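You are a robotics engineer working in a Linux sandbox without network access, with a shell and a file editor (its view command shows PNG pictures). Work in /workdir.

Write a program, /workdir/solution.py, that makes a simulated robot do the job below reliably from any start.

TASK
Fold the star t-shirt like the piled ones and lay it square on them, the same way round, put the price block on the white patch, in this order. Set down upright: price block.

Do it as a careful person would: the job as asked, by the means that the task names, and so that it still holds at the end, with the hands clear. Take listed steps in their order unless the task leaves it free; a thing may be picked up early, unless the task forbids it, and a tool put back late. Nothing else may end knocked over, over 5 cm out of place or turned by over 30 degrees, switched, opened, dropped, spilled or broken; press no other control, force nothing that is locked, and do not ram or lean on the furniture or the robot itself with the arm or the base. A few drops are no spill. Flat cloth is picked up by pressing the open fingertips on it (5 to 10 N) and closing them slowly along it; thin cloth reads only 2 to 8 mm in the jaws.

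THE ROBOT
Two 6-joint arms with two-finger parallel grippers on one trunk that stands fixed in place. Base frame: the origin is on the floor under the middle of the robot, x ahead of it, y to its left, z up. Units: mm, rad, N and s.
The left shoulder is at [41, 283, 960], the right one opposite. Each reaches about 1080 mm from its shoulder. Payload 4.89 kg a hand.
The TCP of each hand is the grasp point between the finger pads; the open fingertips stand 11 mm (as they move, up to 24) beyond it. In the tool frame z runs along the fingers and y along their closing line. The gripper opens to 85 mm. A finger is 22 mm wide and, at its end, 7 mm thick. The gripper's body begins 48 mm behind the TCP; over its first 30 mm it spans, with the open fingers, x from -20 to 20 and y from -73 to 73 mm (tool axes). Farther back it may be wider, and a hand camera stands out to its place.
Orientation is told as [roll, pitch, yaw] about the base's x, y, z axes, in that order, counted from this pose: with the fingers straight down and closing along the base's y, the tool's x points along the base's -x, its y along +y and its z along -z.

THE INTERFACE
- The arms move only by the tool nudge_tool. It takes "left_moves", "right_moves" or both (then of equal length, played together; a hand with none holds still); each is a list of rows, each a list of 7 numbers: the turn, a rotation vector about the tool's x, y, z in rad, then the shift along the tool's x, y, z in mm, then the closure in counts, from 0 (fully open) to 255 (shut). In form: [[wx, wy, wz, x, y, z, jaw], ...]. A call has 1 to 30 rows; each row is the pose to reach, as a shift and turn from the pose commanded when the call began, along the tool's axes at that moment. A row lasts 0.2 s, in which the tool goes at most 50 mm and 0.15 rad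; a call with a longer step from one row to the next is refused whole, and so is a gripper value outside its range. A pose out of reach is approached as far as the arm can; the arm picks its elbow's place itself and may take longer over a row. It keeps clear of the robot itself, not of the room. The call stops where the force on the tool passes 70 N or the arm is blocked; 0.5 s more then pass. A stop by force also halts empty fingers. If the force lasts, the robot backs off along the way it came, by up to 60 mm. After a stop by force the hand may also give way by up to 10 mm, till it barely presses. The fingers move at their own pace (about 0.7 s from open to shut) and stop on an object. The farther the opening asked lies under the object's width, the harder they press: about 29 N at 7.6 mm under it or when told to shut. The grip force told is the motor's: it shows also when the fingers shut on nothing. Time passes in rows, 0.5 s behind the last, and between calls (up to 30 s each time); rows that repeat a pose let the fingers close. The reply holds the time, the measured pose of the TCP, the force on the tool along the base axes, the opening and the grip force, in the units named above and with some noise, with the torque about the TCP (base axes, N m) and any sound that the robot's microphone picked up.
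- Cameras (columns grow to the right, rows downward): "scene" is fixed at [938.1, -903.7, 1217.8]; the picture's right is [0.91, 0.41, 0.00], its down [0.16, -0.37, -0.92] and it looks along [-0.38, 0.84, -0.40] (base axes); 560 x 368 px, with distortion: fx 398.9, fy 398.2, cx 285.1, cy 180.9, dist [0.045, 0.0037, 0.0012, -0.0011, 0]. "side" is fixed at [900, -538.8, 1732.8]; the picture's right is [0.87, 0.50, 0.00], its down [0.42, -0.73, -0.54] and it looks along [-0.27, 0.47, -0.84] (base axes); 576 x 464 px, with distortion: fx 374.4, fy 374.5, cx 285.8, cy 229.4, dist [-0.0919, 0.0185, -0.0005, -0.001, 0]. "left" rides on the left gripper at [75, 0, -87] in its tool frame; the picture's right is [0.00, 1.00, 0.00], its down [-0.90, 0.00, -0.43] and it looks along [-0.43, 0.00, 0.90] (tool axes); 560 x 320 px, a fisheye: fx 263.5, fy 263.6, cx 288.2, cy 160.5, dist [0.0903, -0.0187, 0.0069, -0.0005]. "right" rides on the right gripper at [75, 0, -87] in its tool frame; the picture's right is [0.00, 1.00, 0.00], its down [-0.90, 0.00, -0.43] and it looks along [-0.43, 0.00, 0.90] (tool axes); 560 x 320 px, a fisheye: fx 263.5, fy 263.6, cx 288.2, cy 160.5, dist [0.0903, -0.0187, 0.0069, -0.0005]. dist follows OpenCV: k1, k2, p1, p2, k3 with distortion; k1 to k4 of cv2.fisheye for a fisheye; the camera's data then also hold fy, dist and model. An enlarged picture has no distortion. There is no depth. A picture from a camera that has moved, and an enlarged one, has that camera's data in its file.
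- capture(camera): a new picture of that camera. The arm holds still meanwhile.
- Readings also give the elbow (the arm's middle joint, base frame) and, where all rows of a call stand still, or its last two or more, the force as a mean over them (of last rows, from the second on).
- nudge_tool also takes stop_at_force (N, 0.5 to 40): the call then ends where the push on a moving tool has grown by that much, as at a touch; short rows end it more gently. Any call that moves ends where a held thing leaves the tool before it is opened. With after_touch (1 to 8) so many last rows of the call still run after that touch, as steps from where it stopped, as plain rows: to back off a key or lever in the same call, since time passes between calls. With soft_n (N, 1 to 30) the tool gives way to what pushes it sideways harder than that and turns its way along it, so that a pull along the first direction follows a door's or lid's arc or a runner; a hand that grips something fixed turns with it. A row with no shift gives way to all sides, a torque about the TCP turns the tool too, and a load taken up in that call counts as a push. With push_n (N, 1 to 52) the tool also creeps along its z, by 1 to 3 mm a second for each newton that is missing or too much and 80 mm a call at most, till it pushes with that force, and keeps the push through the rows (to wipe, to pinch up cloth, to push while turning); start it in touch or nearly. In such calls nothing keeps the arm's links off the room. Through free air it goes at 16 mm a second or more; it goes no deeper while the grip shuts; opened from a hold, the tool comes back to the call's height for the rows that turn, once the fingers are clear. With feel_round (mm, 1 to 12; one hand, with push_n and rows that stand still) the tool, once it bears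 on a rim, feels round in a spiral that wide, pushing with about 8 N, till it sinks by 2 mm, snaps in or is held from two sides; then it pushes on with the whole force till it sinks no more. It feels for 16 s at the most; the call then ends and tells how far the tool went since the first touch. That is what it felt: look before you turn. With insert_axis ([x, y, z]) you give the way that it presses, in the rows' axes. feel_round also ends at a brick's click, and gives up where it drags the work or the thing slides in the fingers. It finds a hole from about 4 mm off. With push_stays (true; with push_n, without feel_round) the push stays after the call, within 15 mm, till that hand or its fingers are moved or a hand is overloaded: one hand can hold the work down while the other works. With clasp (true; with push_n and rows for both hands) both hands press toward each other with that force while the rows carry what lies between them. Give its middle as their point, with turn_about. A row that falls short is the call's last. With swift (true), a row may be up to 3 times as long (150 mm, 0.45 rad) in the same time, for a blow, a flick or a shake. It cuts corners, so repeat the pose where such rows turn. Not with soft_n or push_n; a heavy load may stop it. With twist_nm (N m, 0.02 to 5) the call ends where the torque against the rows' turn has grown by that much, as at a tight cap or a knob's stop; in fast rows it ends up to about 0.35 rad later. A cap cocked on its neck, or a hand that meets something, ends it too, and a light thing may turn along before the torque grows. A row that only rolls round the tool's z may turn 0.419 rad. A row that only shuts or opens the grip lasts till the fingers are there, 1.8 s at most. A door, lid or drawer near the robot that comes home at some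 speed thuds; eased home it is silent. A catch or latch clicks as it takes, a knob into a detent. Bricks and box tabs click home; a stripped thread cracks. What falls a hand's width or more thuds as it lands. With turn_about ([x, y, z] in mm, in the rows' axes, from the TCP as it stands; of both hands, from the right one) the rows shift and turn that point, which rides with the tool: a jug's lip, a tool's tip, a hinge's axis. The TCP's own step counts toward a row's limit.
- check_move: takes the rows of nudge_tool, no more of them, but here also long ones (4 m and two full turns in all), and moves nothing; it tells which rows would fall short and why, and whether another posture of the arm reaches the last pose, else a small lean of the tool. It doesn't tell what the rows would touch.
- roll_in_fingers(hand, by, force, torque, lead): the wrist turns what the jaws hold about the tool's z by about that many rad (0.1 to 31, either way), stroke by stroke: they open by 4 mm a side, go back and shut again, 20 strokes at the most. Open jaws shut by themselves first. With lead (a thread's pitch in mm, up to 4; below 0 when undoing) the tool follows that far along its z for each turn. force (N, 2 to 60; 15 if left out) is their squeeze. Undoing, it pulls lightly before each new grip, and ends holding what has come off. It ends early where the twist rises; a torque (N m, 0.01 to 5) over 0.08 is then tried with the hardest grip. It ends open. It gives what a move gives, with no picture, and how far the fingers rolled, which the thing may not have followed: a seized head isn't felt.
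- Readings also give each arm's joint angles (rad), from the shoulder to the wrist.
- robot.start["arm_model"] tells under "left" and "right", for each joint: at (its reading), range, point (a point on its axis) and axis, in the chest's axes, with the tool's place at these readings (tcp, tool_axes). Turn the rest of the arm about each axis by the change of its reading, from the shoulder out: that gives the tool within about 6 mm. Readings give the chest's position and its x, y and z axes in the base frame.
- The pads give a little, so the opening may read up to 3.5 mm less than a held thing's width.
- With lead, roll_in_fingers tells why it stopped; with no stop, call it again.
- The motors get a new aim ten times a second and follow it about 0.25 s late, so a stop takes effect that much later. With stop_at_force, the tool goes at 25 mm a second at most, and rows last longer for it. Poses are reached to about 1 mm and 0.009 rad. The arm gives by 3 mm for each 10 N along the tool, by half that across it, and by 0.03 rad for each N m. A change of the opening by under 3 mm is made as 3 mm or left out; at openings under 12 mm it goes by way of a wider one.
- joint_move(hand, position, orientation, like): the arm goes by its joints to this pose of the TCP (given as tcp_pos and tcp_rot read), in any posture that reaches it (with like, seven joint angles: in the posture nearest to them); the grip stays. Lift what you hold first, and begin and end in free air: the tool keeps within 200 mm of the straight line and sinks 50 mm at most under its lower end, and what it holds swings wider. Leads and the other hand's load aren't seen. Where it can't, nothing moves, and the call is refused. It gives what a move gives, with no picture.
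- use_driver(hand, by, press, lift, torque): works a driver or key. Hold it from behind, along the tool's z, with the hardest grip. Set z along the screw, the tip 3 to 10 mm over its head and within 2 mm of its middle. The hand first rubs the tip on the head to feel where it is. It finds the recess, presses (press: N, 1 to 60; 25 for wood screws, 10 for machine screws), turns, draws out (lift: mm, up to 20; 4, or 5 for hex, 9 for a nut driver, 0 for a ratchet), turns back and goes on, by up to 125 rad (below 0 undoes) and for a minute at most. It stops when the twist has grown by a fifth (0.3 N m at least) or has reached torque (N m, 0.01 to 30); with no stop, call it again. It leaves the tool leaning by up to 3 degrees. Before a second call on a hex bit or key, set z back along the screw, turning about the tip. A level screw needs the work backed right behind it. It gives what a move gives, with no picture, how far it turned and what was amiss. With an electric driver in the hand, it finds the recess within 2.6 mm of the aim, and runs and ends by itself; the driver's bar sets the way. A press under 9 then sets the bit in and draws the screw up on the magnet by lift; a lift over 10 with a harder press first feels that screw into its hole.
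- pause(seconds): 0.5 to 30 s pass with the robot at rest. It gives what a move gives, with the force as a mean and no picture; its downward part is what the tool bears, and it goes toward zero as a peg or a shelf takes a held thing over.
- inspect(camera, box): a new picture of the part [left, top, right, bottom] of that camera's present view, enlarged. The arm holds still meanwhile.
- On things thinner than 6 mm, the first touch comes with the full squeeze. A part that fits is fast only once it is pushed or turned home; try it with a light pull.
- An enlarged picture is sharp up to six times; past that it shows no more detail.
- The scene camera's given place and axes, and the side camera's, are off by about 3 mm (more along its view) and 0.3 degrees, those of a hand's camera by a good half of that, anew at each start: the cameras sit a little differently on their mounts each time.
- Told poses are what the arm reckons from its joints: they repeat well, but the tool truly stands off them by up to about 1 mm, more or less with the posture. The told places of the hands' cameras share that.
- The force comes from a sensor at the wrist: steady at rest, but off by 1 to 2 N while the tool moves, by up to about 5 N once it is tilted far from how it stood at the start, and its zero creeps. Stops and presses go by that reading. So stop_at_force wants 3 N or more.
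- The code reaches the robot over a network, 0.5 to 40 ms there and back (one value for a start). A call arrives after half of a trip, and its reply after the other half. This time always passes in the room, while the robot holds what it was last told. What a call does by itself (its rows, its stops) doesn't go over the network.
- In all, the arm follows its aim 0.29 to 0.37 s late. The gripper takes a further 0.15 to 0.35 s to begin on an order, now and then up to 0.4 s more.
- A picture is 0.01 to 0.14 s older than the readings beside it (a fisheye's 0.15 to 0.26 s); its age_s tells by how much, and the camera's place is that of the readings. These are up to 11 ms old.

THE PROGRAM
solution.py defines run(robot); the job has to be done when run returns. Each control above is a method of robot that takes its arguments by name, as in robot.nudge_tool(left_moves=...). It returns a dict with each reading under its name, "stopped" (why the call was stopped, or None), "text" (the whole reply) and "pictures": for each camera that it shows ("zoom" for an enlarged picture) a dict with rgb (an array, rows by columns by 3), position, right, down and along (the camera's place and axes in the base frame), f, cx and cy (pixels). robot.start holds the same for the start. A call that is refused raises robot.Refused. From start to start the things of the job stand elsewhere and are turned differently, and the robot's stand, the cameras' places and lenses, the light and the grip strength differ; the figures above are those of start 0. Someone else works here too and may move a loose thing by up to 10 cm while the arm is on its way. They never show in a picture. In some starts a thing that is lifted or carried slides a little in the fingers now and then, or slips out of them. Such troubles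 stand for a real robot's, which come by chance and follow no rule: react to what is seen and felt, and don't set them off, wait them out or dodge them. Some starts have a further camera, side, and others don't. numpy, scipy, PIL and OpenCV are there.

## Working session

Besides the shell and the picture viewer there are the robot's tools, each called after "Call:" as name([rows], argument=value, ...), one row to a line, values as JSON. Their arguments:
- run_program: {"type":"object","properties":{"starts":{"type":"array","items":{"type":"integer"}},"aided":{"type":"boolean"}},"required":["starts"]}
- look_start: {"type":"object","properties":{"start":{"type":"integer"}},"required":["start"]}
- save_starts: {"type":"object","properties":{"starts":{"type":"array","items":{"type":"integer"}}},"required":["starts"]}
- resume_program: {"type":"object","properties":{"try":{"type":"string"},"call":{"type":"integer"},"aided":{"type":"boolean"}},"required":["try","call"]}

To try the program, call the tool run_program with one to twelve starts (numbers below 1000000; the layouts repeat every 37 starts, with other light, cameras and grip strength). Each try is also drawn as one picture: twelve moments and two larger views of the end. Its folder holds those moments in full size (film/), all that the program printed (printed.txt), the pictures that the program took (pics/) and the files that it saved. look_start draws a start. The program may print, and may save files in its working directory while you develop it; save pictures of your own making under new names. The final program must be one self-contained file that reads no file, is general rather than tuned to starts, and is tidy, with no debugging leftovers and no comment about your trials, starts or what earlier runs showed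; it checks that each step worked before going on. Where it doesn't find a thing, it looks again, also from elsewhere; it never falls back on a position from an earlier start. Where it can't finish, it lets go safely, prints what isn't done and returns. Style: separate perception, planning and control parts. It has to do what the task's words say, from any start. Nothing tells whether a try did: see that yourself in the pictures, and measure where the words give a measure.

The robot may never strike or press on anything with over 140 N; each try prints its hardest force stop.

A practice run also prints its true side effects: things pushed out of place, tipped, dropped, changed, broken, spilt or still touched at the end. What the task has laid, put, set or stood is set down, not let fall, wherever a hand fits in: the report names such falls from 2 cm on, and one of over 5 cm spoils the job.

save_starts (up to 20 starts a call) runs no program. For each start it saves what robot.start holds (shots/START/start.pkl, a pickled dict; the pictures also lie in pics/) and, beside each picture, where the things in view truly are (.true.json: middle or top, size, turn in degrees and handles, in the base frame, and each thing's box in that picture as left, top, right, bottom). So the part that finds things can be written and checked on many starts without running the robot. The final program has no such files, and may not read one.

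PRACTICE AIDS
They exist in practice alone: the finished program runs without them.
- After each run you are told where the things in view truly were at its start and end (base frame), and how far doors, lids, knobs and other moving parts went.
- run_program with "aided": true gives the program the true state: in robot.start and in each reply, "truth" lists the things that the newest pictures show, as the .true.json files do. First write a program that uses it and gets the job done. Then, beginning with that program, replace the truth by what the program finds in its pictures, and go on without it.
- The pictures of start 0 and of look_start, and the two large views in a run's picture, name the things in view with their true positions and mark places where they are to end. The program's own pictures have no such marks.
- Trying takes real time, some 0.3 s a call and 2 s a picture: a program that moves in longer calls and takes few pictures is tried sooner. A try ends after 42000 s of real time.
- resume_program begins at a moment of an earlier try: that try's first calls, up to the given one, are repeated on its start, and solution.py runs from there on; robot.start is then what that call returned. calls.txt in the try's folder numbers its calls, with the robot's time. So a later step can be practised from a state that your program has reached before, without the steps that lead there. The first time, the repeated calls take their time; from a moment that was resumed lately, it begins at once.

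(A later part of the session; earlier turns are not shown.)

```bash
cd /workdir/dev; cat h.py h2.py
```

```text
Z=740.0
SIDE={'left':1,'right':-1}
def lean(rig,h,tip,R0,gap=None,least=0.0):
    """waypoint with the fingertips at tip; leans outward as far as the reach needs"""
    tip=np.array(tip,float); d=heading(rig.arm[h].outward(tip)); g=rig.opening[h] if gap is None else gap
    for t in np.arange(least,1.45,0.05):
        R=turn(np.cross(d,UP)*t)@R0; p=tip-R[:,2]*tip_reach(g)
        if rig.reaches(h,p+6*d,R): return (p,R,gap)
    raise Trouble(f'unreachable {h} {tip.round()}')
def can(rig,h,tip,R0):
    try: lean(rig,h,tip,R0,0); return True
    except Trouble: return False
def tip(rig,h): return rig.place(h)+rig.aim[h][1][:,2]*tip_reach(rig.opening[h])
def look_pose(rig,h,target,rng,elev=1.45,direction=None):
    d=rig.arm[h].outward(target) if direction is None else direction
    for e in np.arange(elev,0.3,-0.08) if elev>0.3 else [elev]:
        R=tool_frame(d,np.pi/2-e-CAMERA_SLANT)
        cam=target-rng*(heading(d)*np.cos(e)-UP*np.sin(e))
        p=cam-R@CAMERA_IN_TOOL
        if rig.reaches(h,p,R): return (p,R,JAW_WIDTH)
    raise Trouble('no view')
def view_pose(rig,h,pts,d):
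    pts=np.array(pts); c=pts.mean(0)
    for e in np.arange(1.5,0.5,-0.08):
        for rng in np.arange(300,700,20):
            cam=c-rng*(heading(d)*np.cos(e)-UP*np.sin(e)); r=pts-cam
            a=np.arctan2(r@heading(d),-r[:,2])
            if np.ptp(a)<0.68: break
        R=tool_frame(d,a.max()-0.10-CAMERA_SLANT); p=cam-R@CAMERA_IN_TOOL
        if rig.reaches(h,p+8*UP,R): return (p,R,JAW_WIDTH)
    raise Trouble('no view')
def top_view(rig,h,T,ur,vr,tag,others={},z=Z):
    pts=[T.point(a,b,z) for a in ur for b in vr]
    rig.move({h:[view_pose(rig,h,pts,T.angle)],**others},rest=1)
    pic=rig.capture(h); t=[x for x in rig.state['truth'] if 'star' in x['name']]
    zm=rig.enlarge(h,pic,pts,25)
    t=t[0] if t else TEE(rig)
    print(tag,np.round(T.local(np.array(t['own_corners']+[t['neck']]))).astype(int).tolist(),np.array(t['own_corners'])[:,2]-Z,t['lies_open'],'top',t['top_z']-Z)
    SAVE(tag,pics=[pic,zm],truth=t,T=T); return t
def snap(rig,tag,pts):
    v=rig.capture('scene'); SAVE(tag,pics=[v,rig.enlarge('scene',v,pts)])
def grip_frame(rig,h,q,out,T,near=None):
    """level closing line along out, tilted about it as the reach needs"""
    near=rig.arm[h].outward(q) if near is None else near
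    d=near+wrap(bearing(out)+np.pi/2-near,np.pi)
    for t in np.arange(0,0.95,0.05):
        R=tool_frame(d,t)
        if all(rig.reaches(h,at_height(q,Z+z)-R[:,2]*22+6*heading(d),R) for z in(0,60)): return R,d,t
    raise Trouble('no pinch frame')
def hang_spot(rig,T):
    p=T.point(110,300)
    while rig.arm['right'].radius(p)>950: p=p+10*unit(T.point(0,-150)-p)
    return p
VIEW={'left':(-0.5,0.45),'right':(0.5,-0.45)}
def regrasp(rig,hold,spot,length):
    free=OTHER[hold]; top=rig.place(hold); low=at_height(spot,top[2]-length)
    d=rig.arm[free].outward(spot); pics=[]; ts=[]
    for a in VIEW[free]:
        rig.move({free:[look_pose(rig,free,low+UP*40,300,0.0,d+a)]})
        pics.append(rig.capture(free)); ts.append(TEE(rig,(free,'scene','side')))
    t=ts[-1]; oc=np.array(t['own_corners']); i=int(oc[:,2].argmin()); g=oc[i]+14*UP; print('target',i,dist(top,oc[i]))
    R=tool_frame(d,1.3); SAVE('hang',pics=pics,truth=ts,top=top,free=free,target=i)
    rig.move({free:[(g-R[:,2]*120,R,70),(g-R[:,2]*4,R),(g-R[:,2]*5,R,0)]},rest=4)
    if not rig.holds(free): raise Trouble('missed')
    return i
def line(rig,T,u,v,z,w,least=0.0):
    return {h:lean(rig,h,T.point(u,v+s*w/2,z),tool_frame(T.angle,0),least=least) for h,s in SIDE.items()}
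def way(*ls): return {h:[l[h] for l in ls] for h in HANDS}
def umax(rig,T,v,w,z,u=420):
    while not all(can(rig,h,T.point(u,v+s*w/2,z),tool_frame(T.angle,0)) for h,s in SIDE.items()): u-=10
    return u
def run(robot):
    try: work(Rig(robot))
    except Exception: print(traceback.format_exc()[-700:])
def setup(rig):
    th=TRUE0(); pa=th['white patch']; return th,Frame(pa['top'],0)
def release(rig,hs,gap=30,up=90,shift={}):
    rig.move({h:[(rig.place(h)+UP*0.5,None,gap),(rig.place(h),),(rig.place(h)+UP*0.5,),(rig.place(h)+shift.get(h,0),),
                 lean(rig,h,tip(rig,h)+UP*up+shift.get(h,0)-heading(rig.arm[h].outward(rig.place(h)))*20,tool_frame(bearing(np.cross(rig.aim[h][1][:,1],UP)),0),gap)] for h in hs})
def park(rig,T,h):
    return [lean(rig,h,T.point(-60,-20 if h=='right' else 640,Z+230),tool_frame(T.angle,0),85)]
def edge_u(rig,T,V):
    import json
    return json.load(open('/workdir/dev/edges.json'))[str(START()%37)]
def ridge(rig,spots,z=Z+2,push=7):
    """spots: hand -> (point, span, R); the fingers close on the point from both sides"""
    def tcp(s,gap,lift=0):
        q,g,R=s
        return at_height(q,z+lift)-R[:,2]*tip_reach(gap)+UP*PAD_HALF_WIDTH*abs(R[2,0])*0.8
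    rig.move({h:[(tcp(s,s[1],70),s[2],s[1])] for h,s in spots.items()})
    rig.move({h:[(tcp(s,s[1],12),),(tcp(s,s[1],0),)] for h,s in spots.items()})
    fr=[1,1,0.8,0.6,0.42,0,0,0,0]
    rig.play({h:[(rig.place(h)+tcp(s,s[1]*f)-tcp(s,s[1]),s[2],s[1]*f) for f in fr] for h,s in spots.items()},push_n=push)
    for h in spots:
        if not rig.holds(h): raise Trouble('empty '+h)
def pair(rig,F,u,v,z,w,R0,least=0.0):
    return {h:lean(rig,h,F.point(u,v+s*w/2,z),R0[h],least=least) for h,s in SIDE.items()}
def far(rig,F,v,w,z,R0,u):
    while not all(can(rig,h,F.point(u,v+s*w/2,z),R0[h]) for h,s in SIDE.items()): u-=10
    return u
def shirt_view(rig,h,T,ur,vr,tag,others={},z=Z):
    pts=[T.point(a,b,z) for a in ur for b in vr]
    rig.move({h:[view_pose(rig,h,pts,T.angle)],**others},rest=1)
    pic=rig.capture(h); t=[x for x in rig.state['truth'] if 'star' in x['name']]
    zm=rig.enlarge(h,pic,pts,25)
    t=t[0] if t else TEE(rig)
    print(tag,np.round(T.local(np.array(t['own_corners']+[t['neck']]))).astype(int).tolist(),np.array(t['own_corners'])[:,2]-Z,t['lies_open'],'top',t['top_z']-Z)
    SAVE(tag,pics=[pic,zm],truth=t,T=T)
    v=TopView(zm,T,(ur[0]-25,ur[1]+25),(vr[0]-15,vr[1]+25),z+5)
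    return Silhouette(v,blueness(v.rgb)>0.15),t
def regrasp(rig,hold,spot,length):
    free=OTHER[hold]; top=rig.place(hold); low=at_height(spot,top[2]-length)
    d=rig.arm[free].outward(spot)
    for attempt in range(3):
        pics=[]; ts=[]
        for a in VIEW[free]:
            rig.move({free:[look_pose(rig,free,low+UP*40,300,0.0,d+a)]})
            pics.append(rig.capture(free)); ts.append(TEE(rig,(free,'scene','side')))
        i=int(np.array(ts[-1]['own_corners'])[:,2].argmin())
        while dist(ts[-1]['own_corners'][i],ts[-2]['own_corners'][i])>10 and len(ts)<6:
            rig.robot.pause(seconds=0.6); pics.append(rig.capture(free)); ts.append(TEE(rig,(free,'scene','side')))
        g=np.array(ts[-1]['own_corners'][i])+14*UP; print('target',i,dist(top,g))
        R=tool_frame(d,1.3); SAVE('hang',pics=pics,truth=ts,top=top,free=free,target=i)
        rig.move({free:[(g-R[:,2]*120,R,70),(g-R[:,2]*4,R),(g-R[:,2]*5,R,0)]},rest=4)
        if rig.holds(free): return i
        rig.move({free:[(g-R[:,2]*6,R,70),(g-R[:,2]*120,)]})
    raise Trouble('missed')
def to_diag(rig,th,T):
    tub=th['white tub']; c=np.array(tub['centre']); a=T.angle+wrap(np.radians(tub['yaw']+90)-T.angle,np.pi); U=Frame(c,a)
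    heap=U.local(th['blue star t-shirt']['centre'])
    g=U.point(0,-133,Z+72); U2=Frame(T.point(max(130,min(200,T.local(c)[0])),785),T.angle); g2=U2.point(0,-133,Z+72)
    tl=grip_frame(rig,'left',g,U.v,T)[2]+0.1; R=tool_frame(a,tl); R2=tool_frame(T.angle,tl)
    spot=hang_spot(rig,T); D=tool_frame(T.angle,0)
    rig.move({'left':[(g+UP*110,R,30),(g,R),(g-UP,R,0)],'right':[lean(rig,'right',[480,-250,1080],D,85,0.9)]},rest=3)
    rig.move({'left':[(g+UP*2,),(g2+UP*2,R2),(g2,),(g2-UP,None,30),(g2,),(g2+UP*110,)]},speed=200)
    p=U2.point(*heap); R=grip_frame(rig,'left',p,T.v,T)[0]
    rig.move({'left':[(at_height(p,Z+165),R,52),(at_height(p,Z+58),),(at_height(p,Z+57),None,0)]},rest=4)
    def rad(h,p): return tool_frame(rig.arm[h].outward(p),0)
    rig.move({'left':[lean(rig,'left',at_height(p,Z+340),rad('left',p),least=0.5),lean(rig,'left',at_height(spot,Z+455),rad('left',spot),least=0.9)]})
    regrasp(rig,'left',spot,280)
    L=dist(rig.place('left'),rig.place('right'))*0.8; u,v=T.local(spot)
    rig.move(way(line(rig,T,u,v,Z+420,L,0.9)))
    rig.move({'left':[(rig.place('left')+UP,None,85)]},rest=2)
    rig.move({'left':[(rig.place('left')-heading(rig.arm['left'].outward(spot))*220+T.v*40,)],'right':[lean(rig,'right',at_height(spot,Z+580),rad('right',spot),least=1.2)]})
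    regrasp(rig,'right',spot,450)
    return u
```

```bash
cd /workdir/dev; cat a7.py; cat build.sh
```

```text
def back_off(rig,gap=22,back=35,up=100):
    p={h:rig.aim[h] for h in HANDS}
    rig.move({h:[(q+UP*0.5,None,gap),(q,),(q+UP*0.5,),(q-R[:,2]*back,),lean(rig,h,q-R[:,2]*(back-24)+UP*up,R,gap)] for h,(q,R) in p.items()},speed=150)
def regrasp(rig,hold,spot,length):
    free=OTHER[hold]; top=rig.place(hold); low=at_height(spot,top[2]-length)
    d=rig.arm[free].outward(spot)
    for attempt in range(3):
        pics=[]; ts=[]
        for a in VIEW[free]:
            rig.move({free:[look_pose(rig,free,low+UP*40,300,0.0,d+a)]})
            pics.append(rig.capture(free)); ts.append(TEE(rig,(free,'scene','side')))
        i=int(np.array(ts[-1]['own_corners'])[:,2].argmin())
        while dist(ts[-1]['own_corners'][i],ts[-2]['own_corners'][i])>10 and len(ts)<6:
            rig.robot.pause(seconds=0.6); pics.append(rig.capture(free)); ts.append(TEE(rig,(free,'scene','side')))
        g=np.array(ts[-1]['own_corners'][i])+14*UP; print('target',i,dist(top,g))
        R=tool_frame(d,1.3); SAVE('hang',pics=pics,truth=ts,top=top,free=free,target=i)
        rig.move({free:[(g-R[:,2]*110-UP*45,R,80),(g+R[:,2]*2-UP*28,R),(g+R[:,2]*2,R),(g-R[:,2]*3,R,0)]},rest=4)
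        if rig.holds(free): return i
        rig.move({free:[(g-R[:,2]*6,R,70),(g-R[:,2]*120,)]})
    raise Trouble('missed')
def shirt_view(rig,h,T,ur,vr,tag,others={},z=Z):
    pts=[T.point(a,b,z) for a in ur for b in vr]
    try: rig.move({h:[view_pose(rig,h,pts,T.angle)],**others},rest=1)
    except Trouble as e: print('VIEW SHORT',e)
    pic=rig.capture(h); t=[x for x in rig.state['truth'] if 'star' in x['name']]
    zm=rig.enlarge(h,pic,pts,25)
    t=t[0] if t else TEE(rig)
    print(tag,np.round(T.local(np.array(t['own_corners']+[t['neck']]))).astype(int).tolist(),np.array(t['own_corners'])[:,2]-Z,t['lies_open'],'top',t['top_z']-Z)
    SAVE(tag,pics=[pic,zm],truth=t,T=T)
    v=TopView(zm,T,(ur[0]-25,ur[1]+25),(vr[0]-15,vr[1]+25),z+5)
    return Silhouette(v,blueness(v.rgb)>0.15),t
def pile_frame(T):
    pile=max((x for x in TRUEALL() if x['name'].startswith('folded')),key=lambda x:x['centre'][2])
    return Frame(pile['centre'],T.angle+wrap(np.radians(pile['yaw']+90)-T.angle,np.pi))
def finish(rig,T,P,top):
    sil,t=shirt_view(rig,'right',P,(-140,140),(-120,120),'piled',z=top+10,others={'left':park(rig,T,'left')}); print('piled',P.local(np.array(t['corners'])),[(x['centre'],x['yaw']) for x in rig.state['truth'] if 'folded' in x['name']],P.origin)
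    snap(rig,'end',[P.point(a,b,Z+c) for a in(-130,130) for b in(-110,110) for c in(0,80)])
def tilts(rig,T,qs,out,far_hand):
    near=OTHER[far_hand]; tl=grip_frame(rig,far_hand,qs[far_hand],out,T,near=T.angle)[2]
    extra=0.35 if dist(*qs.values())<220 else 0
    return {far_hand:tl,near:max(tl+extra if extra else 0,grip_frame(rig,near,qs[near],out,T,near=T.angle)[2])}

def duo(rig,steps,spreads=(0,0.3,0.55,0.8)):
    """waypoints for steps of {hand:(tip,R0)}, the wrists leaning apart as far as the arms need"""
    for sp in spreads:
        try: w={h:[lean(rig,h,s[h][0],turn([-sp*(1 if h=='left' else -0.6),0,0])@s[h][1]) for s in steps] for h in HANDS}
        except Trouble as e: print('duo',sp,e); continue
        txt=rig.robot.check_move(**{h+'_moves':rig._rows(h,[(p,R,rig.opening[h]) for p,R,_ in w[h]]) for h in HANDS})['text']
        print('duo',sp,txt[:150],[round(float(np.arccos(-w[h][-1][1][2,2])),2) for h in HANDS])
        if 'short' not in txt: return w
    raise Trouble('no clear way')
def edge_pinch(rig,spots,z,drop,push=7):
    """spots: hand -> (anchor, out, span, R); the inner finger stays at the anchor, the outer one runs lower by drop"""
    def pose(s,gap,lift=0):
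        q,out,g,R=s; rho=drop/(max(gap,14)+7)
        R=turn(np.cross(UP,out)*rho)@R; y=R[:,1]*np.sign(R[:,1]@out)
        return at_height(q,z+lift)+y*gap/2-R[:,2]*tip_reach(gap)+UP*PAD_HALF_WIDTH*abs(R[2,0])*0.8,R,gap
    rig.move({h:[pose(s,s[2],70)] for h,s in spots.items()})
    rig.move({h:[pose(s,s[2],14),pose(s,s[2],0)] for h,s in spots.items()})
    fr=[1,1,1,0.85,0.7,0.55,0.42,0.3,0,0,0,0]
    rig.play({h:[(rig.place(h)+pose(s,s[2]*f)[0]-pose(s,s[2])[0],*pose(s,s[2]*f)[1:]) for f in fr] for h,s in spots.items()},push_n=push)
def plan_half(rig,T,S,E,pts):
    q=S.point(-66,-145); print('shoulder',T.local(q),E)
    d=T.angle+wrap(S.angle+np.pi-T.angle)
    ridge(rig,{'right':(q,30,tool_frame(d,0))})
    W=dist(tip(rig,'left'),tip(rig,'right'))-4; print('W',W); V=395
    D={'left':tool_frame(T.angle,0),'right':tool_frame(T.angle+np.pi/2,0)}
    um=far(rig,T,V,380,Z+380,D,E+380); print('um',um)
    F=Frame((tip(rig,'left')+tip(rig,'right'))/2,bearing(tip(rig,'left')-tip(rig,'right'))-np.pi/2)
    rig.move(way(pair(rig,F,0,0,Z+150,W,{'left':D['left'],'right':tool_frame(d,0)},0.2),pair(rig,T,um-60,V,Z+400,W,D,0.5),pair(rig,T,um,V,Z+400,368,D,0.6)),rest=3); W=368
    rig.move(way(pair(rig,T,um,V,Z+370,W,D,0.6),pair(rig,T,E+100,V,Z+70,W,D,0.4),pair(rig,T,E+20,V,Z+22,W,D,0.2)),speed=200)
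    release(rig,HANDS,45)
    sil,t=shirt_view(rig,'left',T,(-60,340),(130,610),'C',others={'right':park(rig,T,'right')})
    S=sil.star(T.angle-np.pi/2)
    print('star',T.local(S.origin),np.degrees(S.angle-T.angle),S.local(np.array(t['own_corners']+[t['neck']])))
    r=sil.rim_in(S); hem=r[(abs(r[:,1])<95)&(r[:,0]<-300),0].mean(); mid=(hem+8)/2
    b=r[abs(r[:,0]-mid)<10,1]; lo,hi=max(b.min(),-160),min(b.max(),162); print('hem',hem,'mid edges',lo,hi)
    lo+=16
    while T.local(S.point(mid,lo))[0]<E+16: lo+=3
    qs={'left':S.point(mid,hi-18),'right':S.point(mid,lo)}; d=S.angle+np.pi/2; off=(hi-18+lo)/2
    tilt=tilts(rig,T,qs,S.u,'left'); g=32; print('tilt',tilt)
    ridge(rig,{h:(qs[h],g,tool_frame(d,tilt[h])) for h in HANDS},z=Z+3)
    W=dist(*qs.values())+6; m=(qs['left']+qs['right'])/2
    def held(F,a,z,s=1): return {h:(F.point(a,k*W/2,Z+z),tool_frame(F.angle+np.pi/2,tilt[h]*(1-s))) for h,k in SIDE.items()}
    F=Frame(m,S.angle); G=Frame(T.point(E+178+off,440),T.angle-np.pi/2)
    rig.move(way({h:lean(rig,h,*x) for h,x in held(F,0,60,0).items()}),speed=200)
    w=duo(rig,[held(F,60,250,0.5),held(G,260,255),held(G,245,215),held(G,85,60),held(G,0,20)])
    rig.move({h:x[:2] for h,x in w.items()},speed=200,rest=4); TEE(rig,('scene',)); snap(rig,'hangH',pts)
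    rig.move({h:x[2:] for h,x in w.items()},speed=170)
    back_off(rig); B=-85
    for attempt in range(3):
        sil,t=shirt_view(rig,'left',T,(-60,330),(150,520),'half',others={'right':park(rig,T,'right')},z=Z+3)
        S=sil.star(T.angle-np.pi/2); r=sil.rim_in(S)
        e=r[(r[:,0]<-185)&(abs(r[:,1])<110)]; sl,ic=np.polyfit(e[:,1],e[:,0],1); fold=ic+sl*B
        end=r[(r[:,0]>-100)&(abs(r[:,1]-B)<11),0].max(); inner=min(-19,2*fold-hem-8)
        print('half',np.degrees(S.angle-T.angle),'fold',ic,sl,'end',end,'inner',inner,'truth',S.local(np.array(t['own_corners']+[t['neck']])))
        A={'left':fold+27,'right':inner-26}; span={'left':36,'right':min(62,end+9-A['right'])}; out={'left':-S.u,'right':S.u}
        qs={h:S.point(A[h],B) for h in HANDS}; drop=VAR['drops'][attempt]
        R={h:grip_frame(rig,h,qs[h]+out[h]*20,S.u,T,near=T.angle)[0] for h in HANDS}; print('drop',drop,span)
        edge_pinch(rig,{h:(qs[h],out[h],span[h],R[h]) for h in HANDS},Z+5,drop)
        at={h:rig.aim[h] for h in HANDS}
        try: rig.move({'right':[(at['right'][0]+UP*25-S.u*8,),(at['right'][0]+UP*70-S.u*42,)],'left':[(at['left'][0]+UP*15,),(at['left'][0]+UP*30,)]},speed=120,rest=2)
        except Trouble as e: print(e)
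        pic=rig.capture('right'); v=TopView(pic,S,(inner-18,inner-6),(B-10,B+10),Z+2); share=np.mean(blueness(v.rgb)>BLUE)
        print('PINCH',drop,'share',share,'gaps',rig.gap('left'),rig.gap('right')); SAVE('peel',pics=[pic],S=S,inner=inner)
        if share<0.3 and all(rig.holds(h) for h in HANDS): break
        rig.move({h:[(at[h][0]+UP*20,),(at[h][0]+UP*4,)] for h in HANDS},speed=120); back_off(rig,40)
    P=pile_frame(T); top=788; W=dist(*qs.values())+VAR['pull']; un=ic/2+(A['left']-ic)-2
    def at(F,u,v,z): return {h:(F.point(u+W*(h=='right'),v,z),tool_frame(F.angle+np.pi/2,0)) for h in HANDS}
    H=top+355; F0=Frame(qs['left'],S.angle); rows=[at(F0,0,0,Z+90),at(F0,0,70,Z+220),at(F0,0,110,H-30)]
    rig.move(duo(rig,rows),speed=200); rows=[]; m0=F0.point(W/2,110); m1=P.point(un+W/2,-65)
    for s in np.arange(1,7)/6: rows.append(at(Frame(m0+s*(m1-m0),S.angle+s*wrap(P.angle-S.angle)),-W/2,0,H))
    h=VAR['rev']
    w=duo(rig,rows+[at(P,un,-65,top+325),at(P,un,104,top+h),at(P,un,76,top+h-7),at(P,un,-50,top+40),at(P,un,-74,top+24)],(0.3,0.55,0.8,1.0))
    rig.move({k:x[:6] for k,x in w.items()},speed=200,rest=6); TEE(rig,('scene',))
    pts=[P.point(a,b,Z+c) for a in(-130,130) for b in(-130,130) for c in(0,430)]; snap(rig,'over',pts)
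    pts=[P.point(a,b,Z+c) for a in(-130,130) for b in(-130,130) for c in(0,260)]
    rig.move({k:x[6:8] for k,x in w.items()},speed=150,rest=1); snap(rig,'rev',pts)
    rig.move({k:x[8:] for k,x in w.items()},speed=150); snap(rig,'laid',pts)
    back_off(rig,30)
    finish(rig,T,P,top)
def work(rig):
    th,T=setup(rig); global VAR,EDGE
    k=START()//37
    VAR=dict(drops=((3.5,2,5),(5,3.5,2),(2,3.5,5))[k%3],rev=160,pull=(8,16)[k//3%2]); print(VAR)
    E=EDGE=edge_u(rig,T,320)
    if k%4==0:
        p=T.point(E+50,170,Z+25); rig.move({'right':[(p+UP*150,tool_frame(T.angle,0),34),(p+UP*20,),(p,)]}); rig.move({'right':[(p,)]},rest=5,push_n=7); print('TABLE',rig.measured('right')[0][2]-tip_reach(34)); rig.move({'right':[(p+UP*200,)]})
    u=to_diag(rig,th,T); W=440
    pts=[T.point(a,b,Z+c) for a in(-60,300) for b in(130,660) for c in(0,380)]
    for ue,phi in sorted(((a,b) for a in range(E+310,150,-10) for b in np.arange(0,0.4,0.05)),key=lambda x:-x[0]+100*x[1]):
        F=Frame(T.point(ue,375),T.angle-phi); D={h:tool_frame(F.angle,0) for h in HANDS}
        if all(rig.arm[h].radius(F.point(0,s*W/2))<1065 and can(rig,h,F.point(0,s*W/2,Z+25),D[h]) for h,s in SIDE.items()): break
    for attempt in range(3):
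        rig.move(way(line(rig,T,u,355,Z+390,400,0.8),pair(rig,F,-335,0,Z+355,420,D,0.4)),rest=1); W=450
        rig.move(way(pair(rig,F,-325,0,Z+290,W,D,0.3),pair(rig,F,-85,0,Z+70,W,D,0.2),pair(rig,F,0,0,Z+25,W,D,0.2)),speed=200)
        release(rig,['right'],45)
        sil,t=shirt_view(rig,'right',T,(-70,270),(140,580),'diag')
        S,q=sil.fit(outline(-ARMPIT,SHOULDER)); print('fit',q,sil.fit(outline(-SHOULDER,ARMPIT))[1],T.local(S.origin),np.degrees(S.angle-T.angle),S.local(np.array(t['own_corners']+[t['neck']])))
        if q>0.8: break
        spot=hang_spot(rig,T); rad=tool_frame(rig.arm['left'].outward(spot),0)
        rig.move({'right':park(rig,T,'right')})
        rig.move({'left':[lean(rig,'left',tip(rig,'left')+UP*250-T.u*40,rad,least=0.6),lean(rig,'left',at_height(spot,Z+580),rad,least=1.2)]})
        regrasp(rig,'left',spot,450)
    plan_half(rig,T,S,E,pts)
#!/bin/bash
cd /workdir/dev; cat "$@" > ../solution.py; python3 -m py_compile ../solution.py && echo built
```

```bash
cd /workdir/dev; cat fake.py fake_sil.py clear.py lib.py grid.py; cat ../tmp/hang.py; cat edges.json
```

```text
"""kinematic stub: runs solution.py without cloth, to catch code errors and unreachable rows"""
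import sys,os,pickle,numpy as np,json,glob
from scipy.spatial.transform import Rotation
FD=np.diag([-1.,1,-1])
class Refused(Exception): pass
exec(open('/workdir/dev/p1_geom.py').read()); exec(open('/workdir/dev/clear.py').read())
RAD=np.array([16,21,19,3,57,49,25,44,88.])
def clearance(kin,pose):
    S=[]
    for h in kin:
        q=kin[h].solve(*pose[h])
        if q is None: return 999
        S.append(arm_spheres(*kin[h].forward(q)))
    r=RAD[S[0][1]]; return (np.linalg.norm(S[0][0][:,None]-S[1][0][None],axis=2)-r[:,None]-r[None]).min()
class Fake:
    Refused=Refused
    def __init__(s,i,ns):
        s.start=pickle.load(open(f'/workdir/shots/{i%37}/start.pkl','rb')); s.st={k:v for k,v in s.start.items() if k not in('pictures','arm_model')}
        s.ns=ns; s.st['stopped']=None
        s.kin={h:ns['Kinematics'](s.start['arm_model'][h],np.array(s.start['chest position'])) for h in('left','right')}
        s.pose={h:(np.array(s.st[h+'_tcp_pos'],float),Rotation.from_euler('xyz',s.st[h+'_tcp_rot']).as_matrix()@FD) for h in s.kin}
        s.bad=[]; s.hook=None
    def low(s,moves):
        n=max(len(m) for m in moves.values() if m); out=[]
        for k in range(n):
            out.append(clearance(s.kin,{h:(p+R@np.array(moves[h][k][3:6]),R@Rotation.from_rotvec(moves[h][k][:3]).as_matrix()) if moves[h] else (p,R) for h,(p,R) in s.pose.items()}))
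        return min(out)
    def check_move(s,left_moves=None,right_moves=None):
        c=s.low({'left':left_moves,'right':right_moves}); return {'text':'every row is in reach' if c>10 else f'short {c:.0f}'}
    def nudge_tool(s,left_moves=None,right_moves=None,swift=False,**o):
        c=s.low({'left':left_moves,'right':right_moves})
        if c<15: s.bad.append((round(s.st['t'],1),'near',round(c)))
        for h,m in(('left',left_moves),('right',right_moves)):
            if m is None: continue
            assert 1<=len(m)<=30
            p0,R0=s.pose[h]; pp,Rp=p0,R0
            if 'stop_at_force' in o: m=m[:max(1,len(m)//2)]
            for r in m:
                p=p0+R0@np.array(r[3:6]); R=R0@Rotation.from_rotvec(r[:3]).as_matrix()
                rv=Rotation.from_matrix(Rp.T@R).as_rotvec(); a=np.linalg.norm(rv); k=3 if swift else 1
                roll=np.linalg.norm(rv[:2])<1e-3 and np.linalg.norm(p-pp)<1e-3
                assert np.linalg.norm(p-pp)<=50*k+1e-6 and a<=(0.419 if roll else 0.15*k)+1e-6,(h,np.linalg.norm(p-pp),a)
                if s.kin[h].solve(p,R) is None: s.bad.append((round(s.st['t'],1),h,p.round().tolist()))
                pp,Rp=p,R
            s.pose[h]=(p,R); s.st[h+'_tcp_pos']=p.tolist(); s.st[h+'_tcp_rot']=Rotation.from_matrix(R@FD).as_euler('xyz').tolist()
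            s.st[h+'_finger_gap']=max(2.5,85*(1-r[6]/255)); n=len(m)
        s.st['t']=round(s.st['t']+0.2*n+0.5,1); return dict(s.st)
    def pic(s,camera):
        p=dict(s.start['pictures'].get(camera) or s.start['pictures']['scene'])
        if camera in s.pose:
            q,R=s.pose[camera]; p.update(position=q+R@[75,0,-87],right=R@[0,1,0],down=R@[-.9,0,-.43],along=R@[-.43,0,.9])
        return p
    def capture(s,camera):
        if s.hook: s.st['truth']=s.hook(s)
        return dict(s.st,pictures={camera:s.pic(camera)})
    def inspect(s,camera,box): return dict(s.st,pictures={'zoom':s.pic(camera)})
    def pause(s,seconds): s.st['t']+=seconds; return dict(s.st)
def hook(s):
    th,T=s.ns['setup'](None); E=s.ns['EDGE']; s.n=getattr(s,'n',0)
    held=[h for h in s.pose if s.st[h+'_finger_gap']<5]
    hi=[h for h in held if s.pose[h][0][2]>1150]
    neck=T.point(E+400,325,741); cs=[T.point(a,325+b,750).tolist() for a in(E-26,E+200) for b in(-95,95)]
    if len(hi)==1:
        p=s.pose[hi[0]][0]; L=p[2]-740-180 if p[2]<1250 else 450
        oc=[p-[0,30,L-50],p-[0,-30,L-60],p-[10,10,L-20],p-[0,0,L]]
    elif held==['right']: p=s.pose['right'][0]; oc=[p,p,at_h(p+[269,340,0]),at_h(p)]
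    else: oc=[T.point(E,325+159,741),T.point(E,325-159,741),T.point(E+295,547,741),T.point(E+295,103,741)]
    return [dict(name='star',own_corners=[list(x) for x in oc],neck=list(neck),lies_open=1,top_z=750.,corners=cs)]
def at_h(p): return np.array([p[0],p[1],741])
if __name__=='__main__':
    for i in map(int,sys.argv[1:]):
        d=f'/workdir/tmp/fake/x_start{i}'; os.makedirs(d,exist_ok=True); os.chdir(d)
        ns={}; exec(compile(open('/workdir/solution.py').read(),'solution.py','exec'),ns)
        ns['SAVE']=lambda *a,**k:None
        exec(open('/workdir/dev/fake_sil.py').read(),ns)
        r=Fake(i,ns); r.hook=hook; ns['run'](r)
        log=open('log.txt').read()
        print(i,'t',r.st['t'],'bad',len(r.bad),r.bad[:3],log[log.index('File')-20:][-400:] if 'File' in log else '')

_sv=shirt_view; _Sil=Silhouette
def shirt_view(rig,h,T,ur,vr,tag,others={},z=Z):
    global Silhouette
    def make(v,mask):
        half=np.array([complex(*p) for p in HALF_OUTLINE]); o=np.r_[half[:0:-1].conj(),half]; st=None
        if tag=='diag':
            o=o[:19]; o[0]=o[1]; a=np.exp(-1j*np.radians(141)); o=(o-(-426-150j))*a+complex(*T.local(tip(rig,'left')))
        elif tag=='C': st=complex(EDGE+165,150); o=o*-1j+st
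        elif tag=='half': st=complex(EDGE+178,225); o=(np.maximum(o.real,-218)+1j*o.imag)*-1j+st
        else: o=np.array([-114-95j,114-95j,114+95j,-114+95j])
        m=np.zeros(v.u.shape,np.uint8); cv2.fillPoly(m,[np.c_[(o.imag-v.v[0,0])/v.step,(o.real-v.u[0,0])/v.step].astype(np.int32)],1)
        s=_Sil(v,m>0); s.star=lambda about:Frame(T.point(st.real,st.imag),about); return s
    Silhouette=make
    return _sv(rig,h,T,ur,vr,tag,others,z)
def arm_spheres(t,R,pts,ax):
    z=R[:,2]; w=t-242*z; off=pts[1]-pts[0]
    def seg(a,b,n): return [a+(b-a)*s for s in np.linspace(0,1,n)]
    groups=[[t-10*z,t+R@[0,30,-40],t+R@[0,-30,-40]],seg(t-60*z,t-142*z,3),seg(t-170*z,w-10*z,3),[t+R@[75,0,-87]],seg(w,pts[4],3)[1:],[pts[4]+unit(pts[4]-w)*40],
            seg(pts[4],pts[3],3)[1:],seg(pts[3],pts[2],8)[1:],seg(pts[1],pts[2]+off,8)]
    return np.array([p for g in groups for p in g]),np.array([i for i,g in enumerate(groups) for p in g])
import pickle,glob,os,sys,json
import numpy as np,cv2
sys.path.insert(0,'/workdir/dev')
for f in('p1_geom.py','p2_cam.py'): exec(open('/workdir/dev/'+f).read())
from sheet import sheet
def unpack(x):
    if isinstance(x,dict):
        if set(x)=={'origin','angle'}: return Frame(x['origin'],x['angle'])
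        return {k:(cv2.imdecode(np.frombuffer(v,np.uint8),1) if k=='rgb' else unpack(v)) for k,v in x.items()}
    if isinstance(x,list): return [unpack(v) for v in x]
    return x
def LD(f): return unpack(pickle.load(open(f,'rb')))
def G(run,tag): return sorted(glob.glob(f'/workdir/runs/{run}/d/*_{tag}.pkl'),key=lambda f:(f.split('/')[3][:3],int(f.split('start')[1].split('/')[0].split('_')[0]),f))
def name(f): return f.split('/')[3].replace('_start','/')+' '+os.path.basename(f)[:-4]
def bgr(p,txt=None):
    im=np.ascontiguousarray((p['rgb'] if isinstance(p,dict) else p)[:,:,::-1])
    if txt: cv2.putText(im,txt,(3,int(im.shape[1]/22)),0,im.shape[1]/700,(0,255,255),max(1,im.shape[1]//400))
    return im
def rectify(pic,T,ur,vr,z,res=1.5):
    U,V=np.meshgrid(np.arange(ur[1],ur[0],-res),np.arange(vr[1],vr[0],-res),indexing='ij')
    q=project(pic,T.origin+U[...,None]*T.u+V[...,None]*T.v+UP*z).astype(np.float32)
    return cv2.remap(pic['rgb'],q[...,0],q[...,1],cv2.INTER_LINEAR)
def show(ims,cols,w): sheet(ims,'/workdir/tmp/s.jpg',cols,w,w)
def truth(i):
    th={}
    for f in glob.glob(f'/workdir/shots/{i%37}/pics/*.true.json'):
        for t in json.load(open(f))['things']: th[t['name']]=t
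    return th
import sys; sys.path.insert(0,'/workdir/dev')
from lib import *
run=sys.argv[1]; starts=sys.argv[2].split(','); tags=sys.argv[3].split(','); w=int(sys.argv[4]) if len(sys.argv)>4 else 300
R={'strip':((-90,250),(120,620),745),'C':((-90,380),(90,640),743),'diag':((-90,330),(90,640),743),'half':((-90,260),(90,580),748),'packet':((-70,220),(290,640),752),'piled':((-150,150),(-170,170),800)}
ims=[]
if starts==['all']: starts=sorted((d.split('start')[1] for d in glob.glob(f'/workdir/runs/{run}_*')),key=lambda s:int(s.split('_')[0]))
for s in starts:
    for tag in tags:
        fs=G(f'{run}_start{s}',tag)
        if not fs: ims.append(np.zeros((w*2//3,w,3),np.uint8)); continue
        d=LD(fs[-1]); nm=f'{s} {tag}'
        im=rectify(d['pics'][1],d['T'],*R[tag][:2],R[tag][2],(R[tag][1][1]-R[tag][1][0])/w) if tag in R and 'T' in d else d['pics'][-1]['rgb']
        k=min(w/im.shape[1],0.88*w/im.shape[0]); ims.append(bgr(cv2.resize(im,None,fx=k,fy=k,interpolation=cv2.INTER_AREA),nm))
show(ims,int(sys.argv[5]) if len(sys.argv)>5 else len(tags),w)
import sys,time; sys.path.insert(0,'/workdir/dev')
from lib import *
for f in('p3_top.py','p5_hang.py'): exec(open('/workdir/dev/'+f).read())
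E=[];ims=[]
for f in G(sys.argv[1],'hang'):
    d=LD(f)
    if 'top' not in d: continue
    t0=time.time(); g=lowest_tip(d['pics'][-2:] if len(sys.argv)<3 else d['pics'],d['top'],765); dt=time.time()-t0
    oc=np.array(d['truth'][-1]['own_corners']); o=np.argsort(oc[:,2]); tr=oc[o[0]]+14*UP
    e=g-tr if g is not None else np.full(3,999.); E.append(e)
    if np.linalg.norm(e)>16:
        print(name(f),d['free'],e.round(),'2nd',(oc[o[1]]-oc[o[0]]).round(),'moved',round(dist(d['truth'][-2]['own_corners'][o[0]],oc[o[0]])),round(dt,2))
        for p in d['pics'][-2:]:
            im=bgr(p,name(f))
            for q,c in((tr,(0,255,0)),(g,(0,0,255))):
                if q is not None: cv2.circle(im,tuple(int(x) for x in project(p,q)),5,c,2)
            ims.append(im)
E=np.array(E); print(len(E),np.median(E,0),np.percentile(np.linalg.norm(E,axis=1),[50,80,90,95]))
if ims: show(ims[:24],4,350)
{"2":-56,"9":-64,"17":-65,"4":-51,"11":-60,"23":-58,"5":-53,"13":-66,"25":-53,"7":-59,"16":-55,"26":-58}
```

```bash
cd /workdir/dev; sed -n 100,188p a6.py; cat ../shots/0/pics/000_side.true.json | head -c 5000
```

```text
    P=pile_frame(T); top=788; W=dist(*qs.values())+5; un=-Lp/2+20-2.5
    def at(F,u,v,z,s=1,roll=0.0,dz=0):
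        return {h:lean(rig,h,F.point(u+W*(h=='right'),v*sd,z+dz*(h=='left')),turn(-F.u*roll*sd*(sd>0 or h=='right'))@tool_frame(F.angle+dd[h]*(1-s),tilt[h]*(1-s)+0.3*s*(h=='left'))) for h in HANDS}
    H=top+365; F0=Frame(qs['left'],S.angle)
    rig.move(way(at(F0,-2,0,Z+60,0),at(F0,0,-90,Z+220,0),at(F0,20,-120,H,0.5),at(P,un,75,H)),speed=200,rest=5); TEE(rig)
    pts=[P.point(a,b,Z+c) for a in(-130,130) for b in(-130,130) for c in(0,430)]; snap(rig,'over',pts)
    pts=[P.point(a,b,Z+c) for a in(-130,130) for b in(-130,130) for c in(0,260)]; h=VAR['rev']
    rig.move(way(at(P,un,75,top+335),at(P,un,-98,top+h)),speed=150,rest=1); TEE(rig); snap(rig,'rev',pts)
    rig.move(way(at(P,un,-70,top+h-7),at(P,un,60,top+40,roll=0.2),at(P,un,85,top+24,roll=0.3)),speed=150); TEE(rig); snap(rig,'laid',pts)
    back_off(rig)
    finish(rig,T,P,top)
def plan_roll(rig,T,S,E,pts):
    q=S.point(-38,-95); print('shoulder',T.local(q),E)
    d=T.angle+wrap(S.angle+np.pi-T.angle)
    ridge(rig,{'right':(q,30,tool_frame(d,0))})
    W=dist(tip(rig,'left'),tip(rig,'right'))-4; print('W',W); V=190+385/2
    D={'left':tool_frame(T.angle,0),'right':tool_frame(T.angle+np.pi/2,0)}
    um=far(rig,T,V,410,Z+300,D,E+350); print('um',um)
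    F=Frame((tip(rig,'left')+tip(rig,'right'))/2,bearing(tip(rig,'left')-tip(rig,'right'))-np.pi/2)
    rig.move(way(pair(rig,F,0,0,Z+150,W,{'left':D['left'],'right':tool_frame(d,0)},0.2),pair(rig,T,um-60,V,Z+360,W,D,0.5),pair(rig,T,um,V,Z+350,402,D,0.6)),rest=3); W=402
    rig.move(way(pair(rig,T,um,V,Z+310,W,D,0.6),pair(rig,T,E+95,V,Z+70,W,D,0.4),pair(rig,T,E+10,V,Z+22,W,D,0.2)),speed=200)
    release(rig,['left'],45)
    sil,t=shirt_view(rig,'left',T,(-60,330),(150,620),'C')
    S,q=sil.fit(outline(ARMPIT,HEM),T.angle-np.pi/2,0.5); S2,q2=sil.fit(outline(-COLLAR_TIP,HEM))
    print('fit',q,q2,T.local(S.origin),T.local(S2.origin),np.degrees(S.angle-T.angle),S.local(np.array(t['own_corners']+[t['neck']])),'R',S.local(tip(rig,'right')))
    r=sil.rim_in(S); r=r[(abs(r[:,1]+93)<10)&(r[:,0]<-330)]; a=r[:,0].min()+2 if len(r) else -440
    q=S.point(a+14,-93); print('hem',a,T.local(q))
    ridge(rig,{'left':(q,30,tool_frame(T.angle+wrap(S.angle+np.pi-T.angle),0))})
    W=dist(tip(rig,'left'),tip(rig,'right'))-3; print('W',W); V=385
    D={'left':tool_frame(T.angle+np.pi/2,0),'right':tool_frame(T.angle+np.pi/2,0)}
    ur=min(175,far(rig,T,V,390,Z+178,D,230)-VAR['skew']); u0=ur-170; print('ur',ur)
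    def at(u,z,w,skew=0,least=0.0,zl=None): return {h:lean(rig,h,T.point(u+skew*(h=='right'),V+s*w/2,Z+(zl if zl and h=='left' else z)),D[h],least=least) for h,s in SIDE.items()}
    sk=VAR['skew']
    rig.move(way(pair(rig,T,20,385,Z+120,W,D),at(u0+20,345,W,sk),at(u0,345,404,sk)),rest=3); W=404
    rig.move(way(at(u0,335,W,sk),at(ur,172,W,sk,zl=VAR['zl'])),speed=150,rest=1)
    ue=ur-195
    rig.move(way(at(ur-25,165,W,sk*0.6,zl=VAR['zl']-10),at(ue+25,28,W,0,0.3),at(ue,14,W,0,0.4)),speed=150)
    back_off(rig)
    sil,t=shirt_view(rig,'left',T,(-50,220),(135,590),'strip',others={'right':park(rig,T,'right')})
    S,r,edges=strip_frame(sil,T,T.angle-np.pi/2)
    print('strip size',np.ptp(r[:,0]),'ang',np.degrees(S.angle-T.angle),'edges',[edges(a).round().tolist() for a in(-45,-130,-222,-320,-405)],'truth',S.local(np.array(t['own_corners']+[t['neck']])),'ue',ue)
    mid=-226; lo,hi=edges(mid); qs={'left':S.point(mid,hi-16),'right':S.point(mid,lo+16)}; d=S.angle+np.pi/2
    tilt=tilts(rig,T,qs,S.u,'left'); g=36
    rig.move({'left':[lean(rig,'left',at_height(qs['left']+T.v*60,Z+160),tool_frame(d,tilt['left']),g)]})
    ridge(rig,{h:(qs[h],g,tool_frame(d,tilt[h])) for h in HANDS},z=Z+6)
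    def along(a,z): return {h:lean(rig,h,qs[h]+S.u*a+UP*(Z+z),tool_frame(d,tilt[h])) for h in HANDS}
    end=T.local(qs['left'])[1]-560; h=VAR['h']
    rig.move(way(along(0,90),along(75,150),along(50,h),along(0,h)),speed=150); TEE(rig); snap(rig,'up',pts)
    rig.move(way(along(-40,h-30),along(end+30,50),along(end,20)),speed=150)
    back_off(rig,24,30)
    sil,t=shirt_view(rig,'left',T,(-50,200),(300,600),'packet',others={'right':park(rig,T,'right')})
    S,r,edges=strip_frame(sil,T,T.angle-np.pi/2); Lp=np.ptp(r[:,0])
    print('packet size',Lp,'ang',np.degrees(S.angle-T.angle),'edges',[edges(a).round().tolist() for a in(-45,-120,-200)],'truth',S.local(np.array(t['own_corners']+[t['neck']])))
    lo,hi=edges(-120); d=S.angle+np.pi/2; a=-62; g=46
    qs={'left':S.point(a,hi-24),'right':S.point(a,lo+24)}; tilt=tilts(rig,T,qs,S.u,'left')
    rig.move({'left':[lean(rig,'left',at_height(qs['left']+T.v*60,Z+160),tool_frame(d,tilt['left']),g)]})
    edge_pinch(rig,{h:(qs[h],S.u,g,tool_frame(d,tilt[h])) for h in HANDS},Z+7)
    W=dist(*qs.values())+5; m=(qs['left']+qs['right'])/2; free=Lp+a; P=pile_frame(T); top=788
    def held(F,u,z,least=0.0,s=1): return pair(rig,F,u,0,z,W,{h:tool_frame(F.angle+np.pi/2,tilt[h]*(1-s)+0.15*s*(h=='right')) for h in HANDS},least)
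    a0=S.angle; rows=[held(Frame(m,a0),u,Z+z,s=0) for u,z in((-10,50),(-70,170),(-80,free+80))]; m=Frame(m,a0).point(-80,0)
    for s in np.arange(1,7)/6: rows.append(held(Frame(m+s*(P.point(-115,0)-m),a0+s*wrap(P.angle-a0)),0,top+free+35,s=s))
    rig.move(way(*rows),speed=200,rest=3); TEE(rig)
    pts=[P.point(a,b,Z+c) for a in(-160,130) for b in(-130,130) for c in(0,330)]; snap(rig,'over',pts)
    n=-Lp/2+free
    rig.move(way(held(P,-115,top+free-3),held(P,-115+free*0.7,top+free*0.68),held(P,n-10,top+50),held(P,n,top+28)),speed=150); TEE(rig); snap(rig,'rev',pts)
    back_off(rig,26,45)
    finish(rig,T,P,top)
def work(rig):
    th,T=setup(rig); global VAR,EDGE
    k=START()//37
    VAR=dict(side=(1,-1,0)[k%3],plan=('half','half','roll')[k%3],skew=20,zl=150,rev=(145,170)[k//3%2],h=(180,205)[k//3%2]); print(VAR)
    E=EDGE=edge_u(rig,T,320)
    u=to_diag(rig,th,T); W=440
    pts=[T.point(a,b,Z+c) for a in(-60,300) for b in(130,660) for c in(0,380)]
    for ue,phi in sorted(((a,b) for a in range(E+310,150,-10) for b in np.arange(0,0.4,0.05)),key=lambda x:-x[0]+100*x[1]):
        F=Frame(T.point(ue,375),T.angle-phi); D={h:tool_frame(F.angle,0) for h in HANDS}
        if all(rig.arm[h].radius(F.point(0,s*W/2))<1065 and can(rig,h,F.point(0,s*W/2,Z+25),D[h]) for h,s in SIDE.items()): break
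    for attempt in range(3):
        rig.move(way(line(rig,T,u,355,Z+390,400,0.8),pair(rig,F,-335,0,Z+355,420,D,0.4)),rest=1); W=450
        rig.move(way(pair(rig,F,-325,0,Z+290,W,D,0.3),pair(rig,F,-85,0,Z+70,W,D,0.2),pair(rig,F,0,0,Z+25,W,D,0.2)),speed=200)
        release(rig,['right'],45)
        sil,t=shirt_view(rig,'right',T,(-70,270),(140,580),'diag')
        S,q=sil.fit(outline(-ARMPIT,SHOULDER)); print('fit',q,sil.fit(outline(-SHOULDER,ARMPIT))[1],T.local(S.origin),np.degrees(S.angle-T.angle),S.local(np.array(t['own_corners']+[t['neck']])))
        if q>0.8: break
        spot=hang_spot(rig,T); rad=tool_frame(rig.arm['left'].outward(spot),0)
        rig.move({'right':park(rig,T,'right')})
        rig.move({'left':[lean(rig,'left',tip(rig,'left')+UP*250-T.u*40,rad,least=0.6),lean(rig,'left',at_height(spot,Z+580),rad,least=1.2)]})
        regrasp(rig,'left',spot,450)
    {'half':plan_half,'roll':plan_roll}[VAR['plan']](rig,T,S,E,pts)
{"time_s": 0.0, "things": [{"name": "blue star t-shirt", "centre": [835.0, 458.0, 778.0], "corners": [[750.0, 526.0, 757.0], [775.0, 367.0, 753.0], [895.0, 365.0, 755.0], [848.0, 566.0, 749.0]], "top_z": 864.0, "own_corners": [[775.0, 491.0, 746.0], [824.0, 464.0, 745.0], [816.0, 362.0, 745.0], [822.0, 558.0, 749.0]], "lies_open": 0.21, "neck": [912.0, 412.0, 745.0], "box": [386, 138, 434, 188]}, {"name": "price block", "centre": [723.0, -442.0, 755.0], "size": [52.0, 26.0, 30.0], "yaw": 123.0, "tilt": 0, "foot_top_z": [740.0, 770.0], "box": [238, 373, 249, 397]}, {"name": "white patch", "top": [652.0, -204.0, 748.0], "size": [80.0, 45.0], "yaw": -90.0}, {"name": "folded blue t-shirt", "centre": [825.0, -209.0, 779.0], "size": [189.0, 229.0, 21.0], "yaw": -89.0, "tilt": 0, "foot_top_z": [769.0, 790.0], "box": [274, 281, 370, 372]}, {"name":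 "black stall board", "centre": [790.0, -204.0, 744.0], "size": [240.0, 335.0, 8.0], "yaw": -90.0, "tilt": 0, "foot_top_z": [740.0, 748.0], "box": [236, 259, 386, 392]}, {"name": "folded blue t-shirt", "centre": [835.0, -205.0, 758.0], "size": [189.0, 229.0, 21.0], "yaw": -91.0, "tilt": 0, "foot_top_z": [746.0, 770.0], "box": [312, 283, 372, 373]}]}
```

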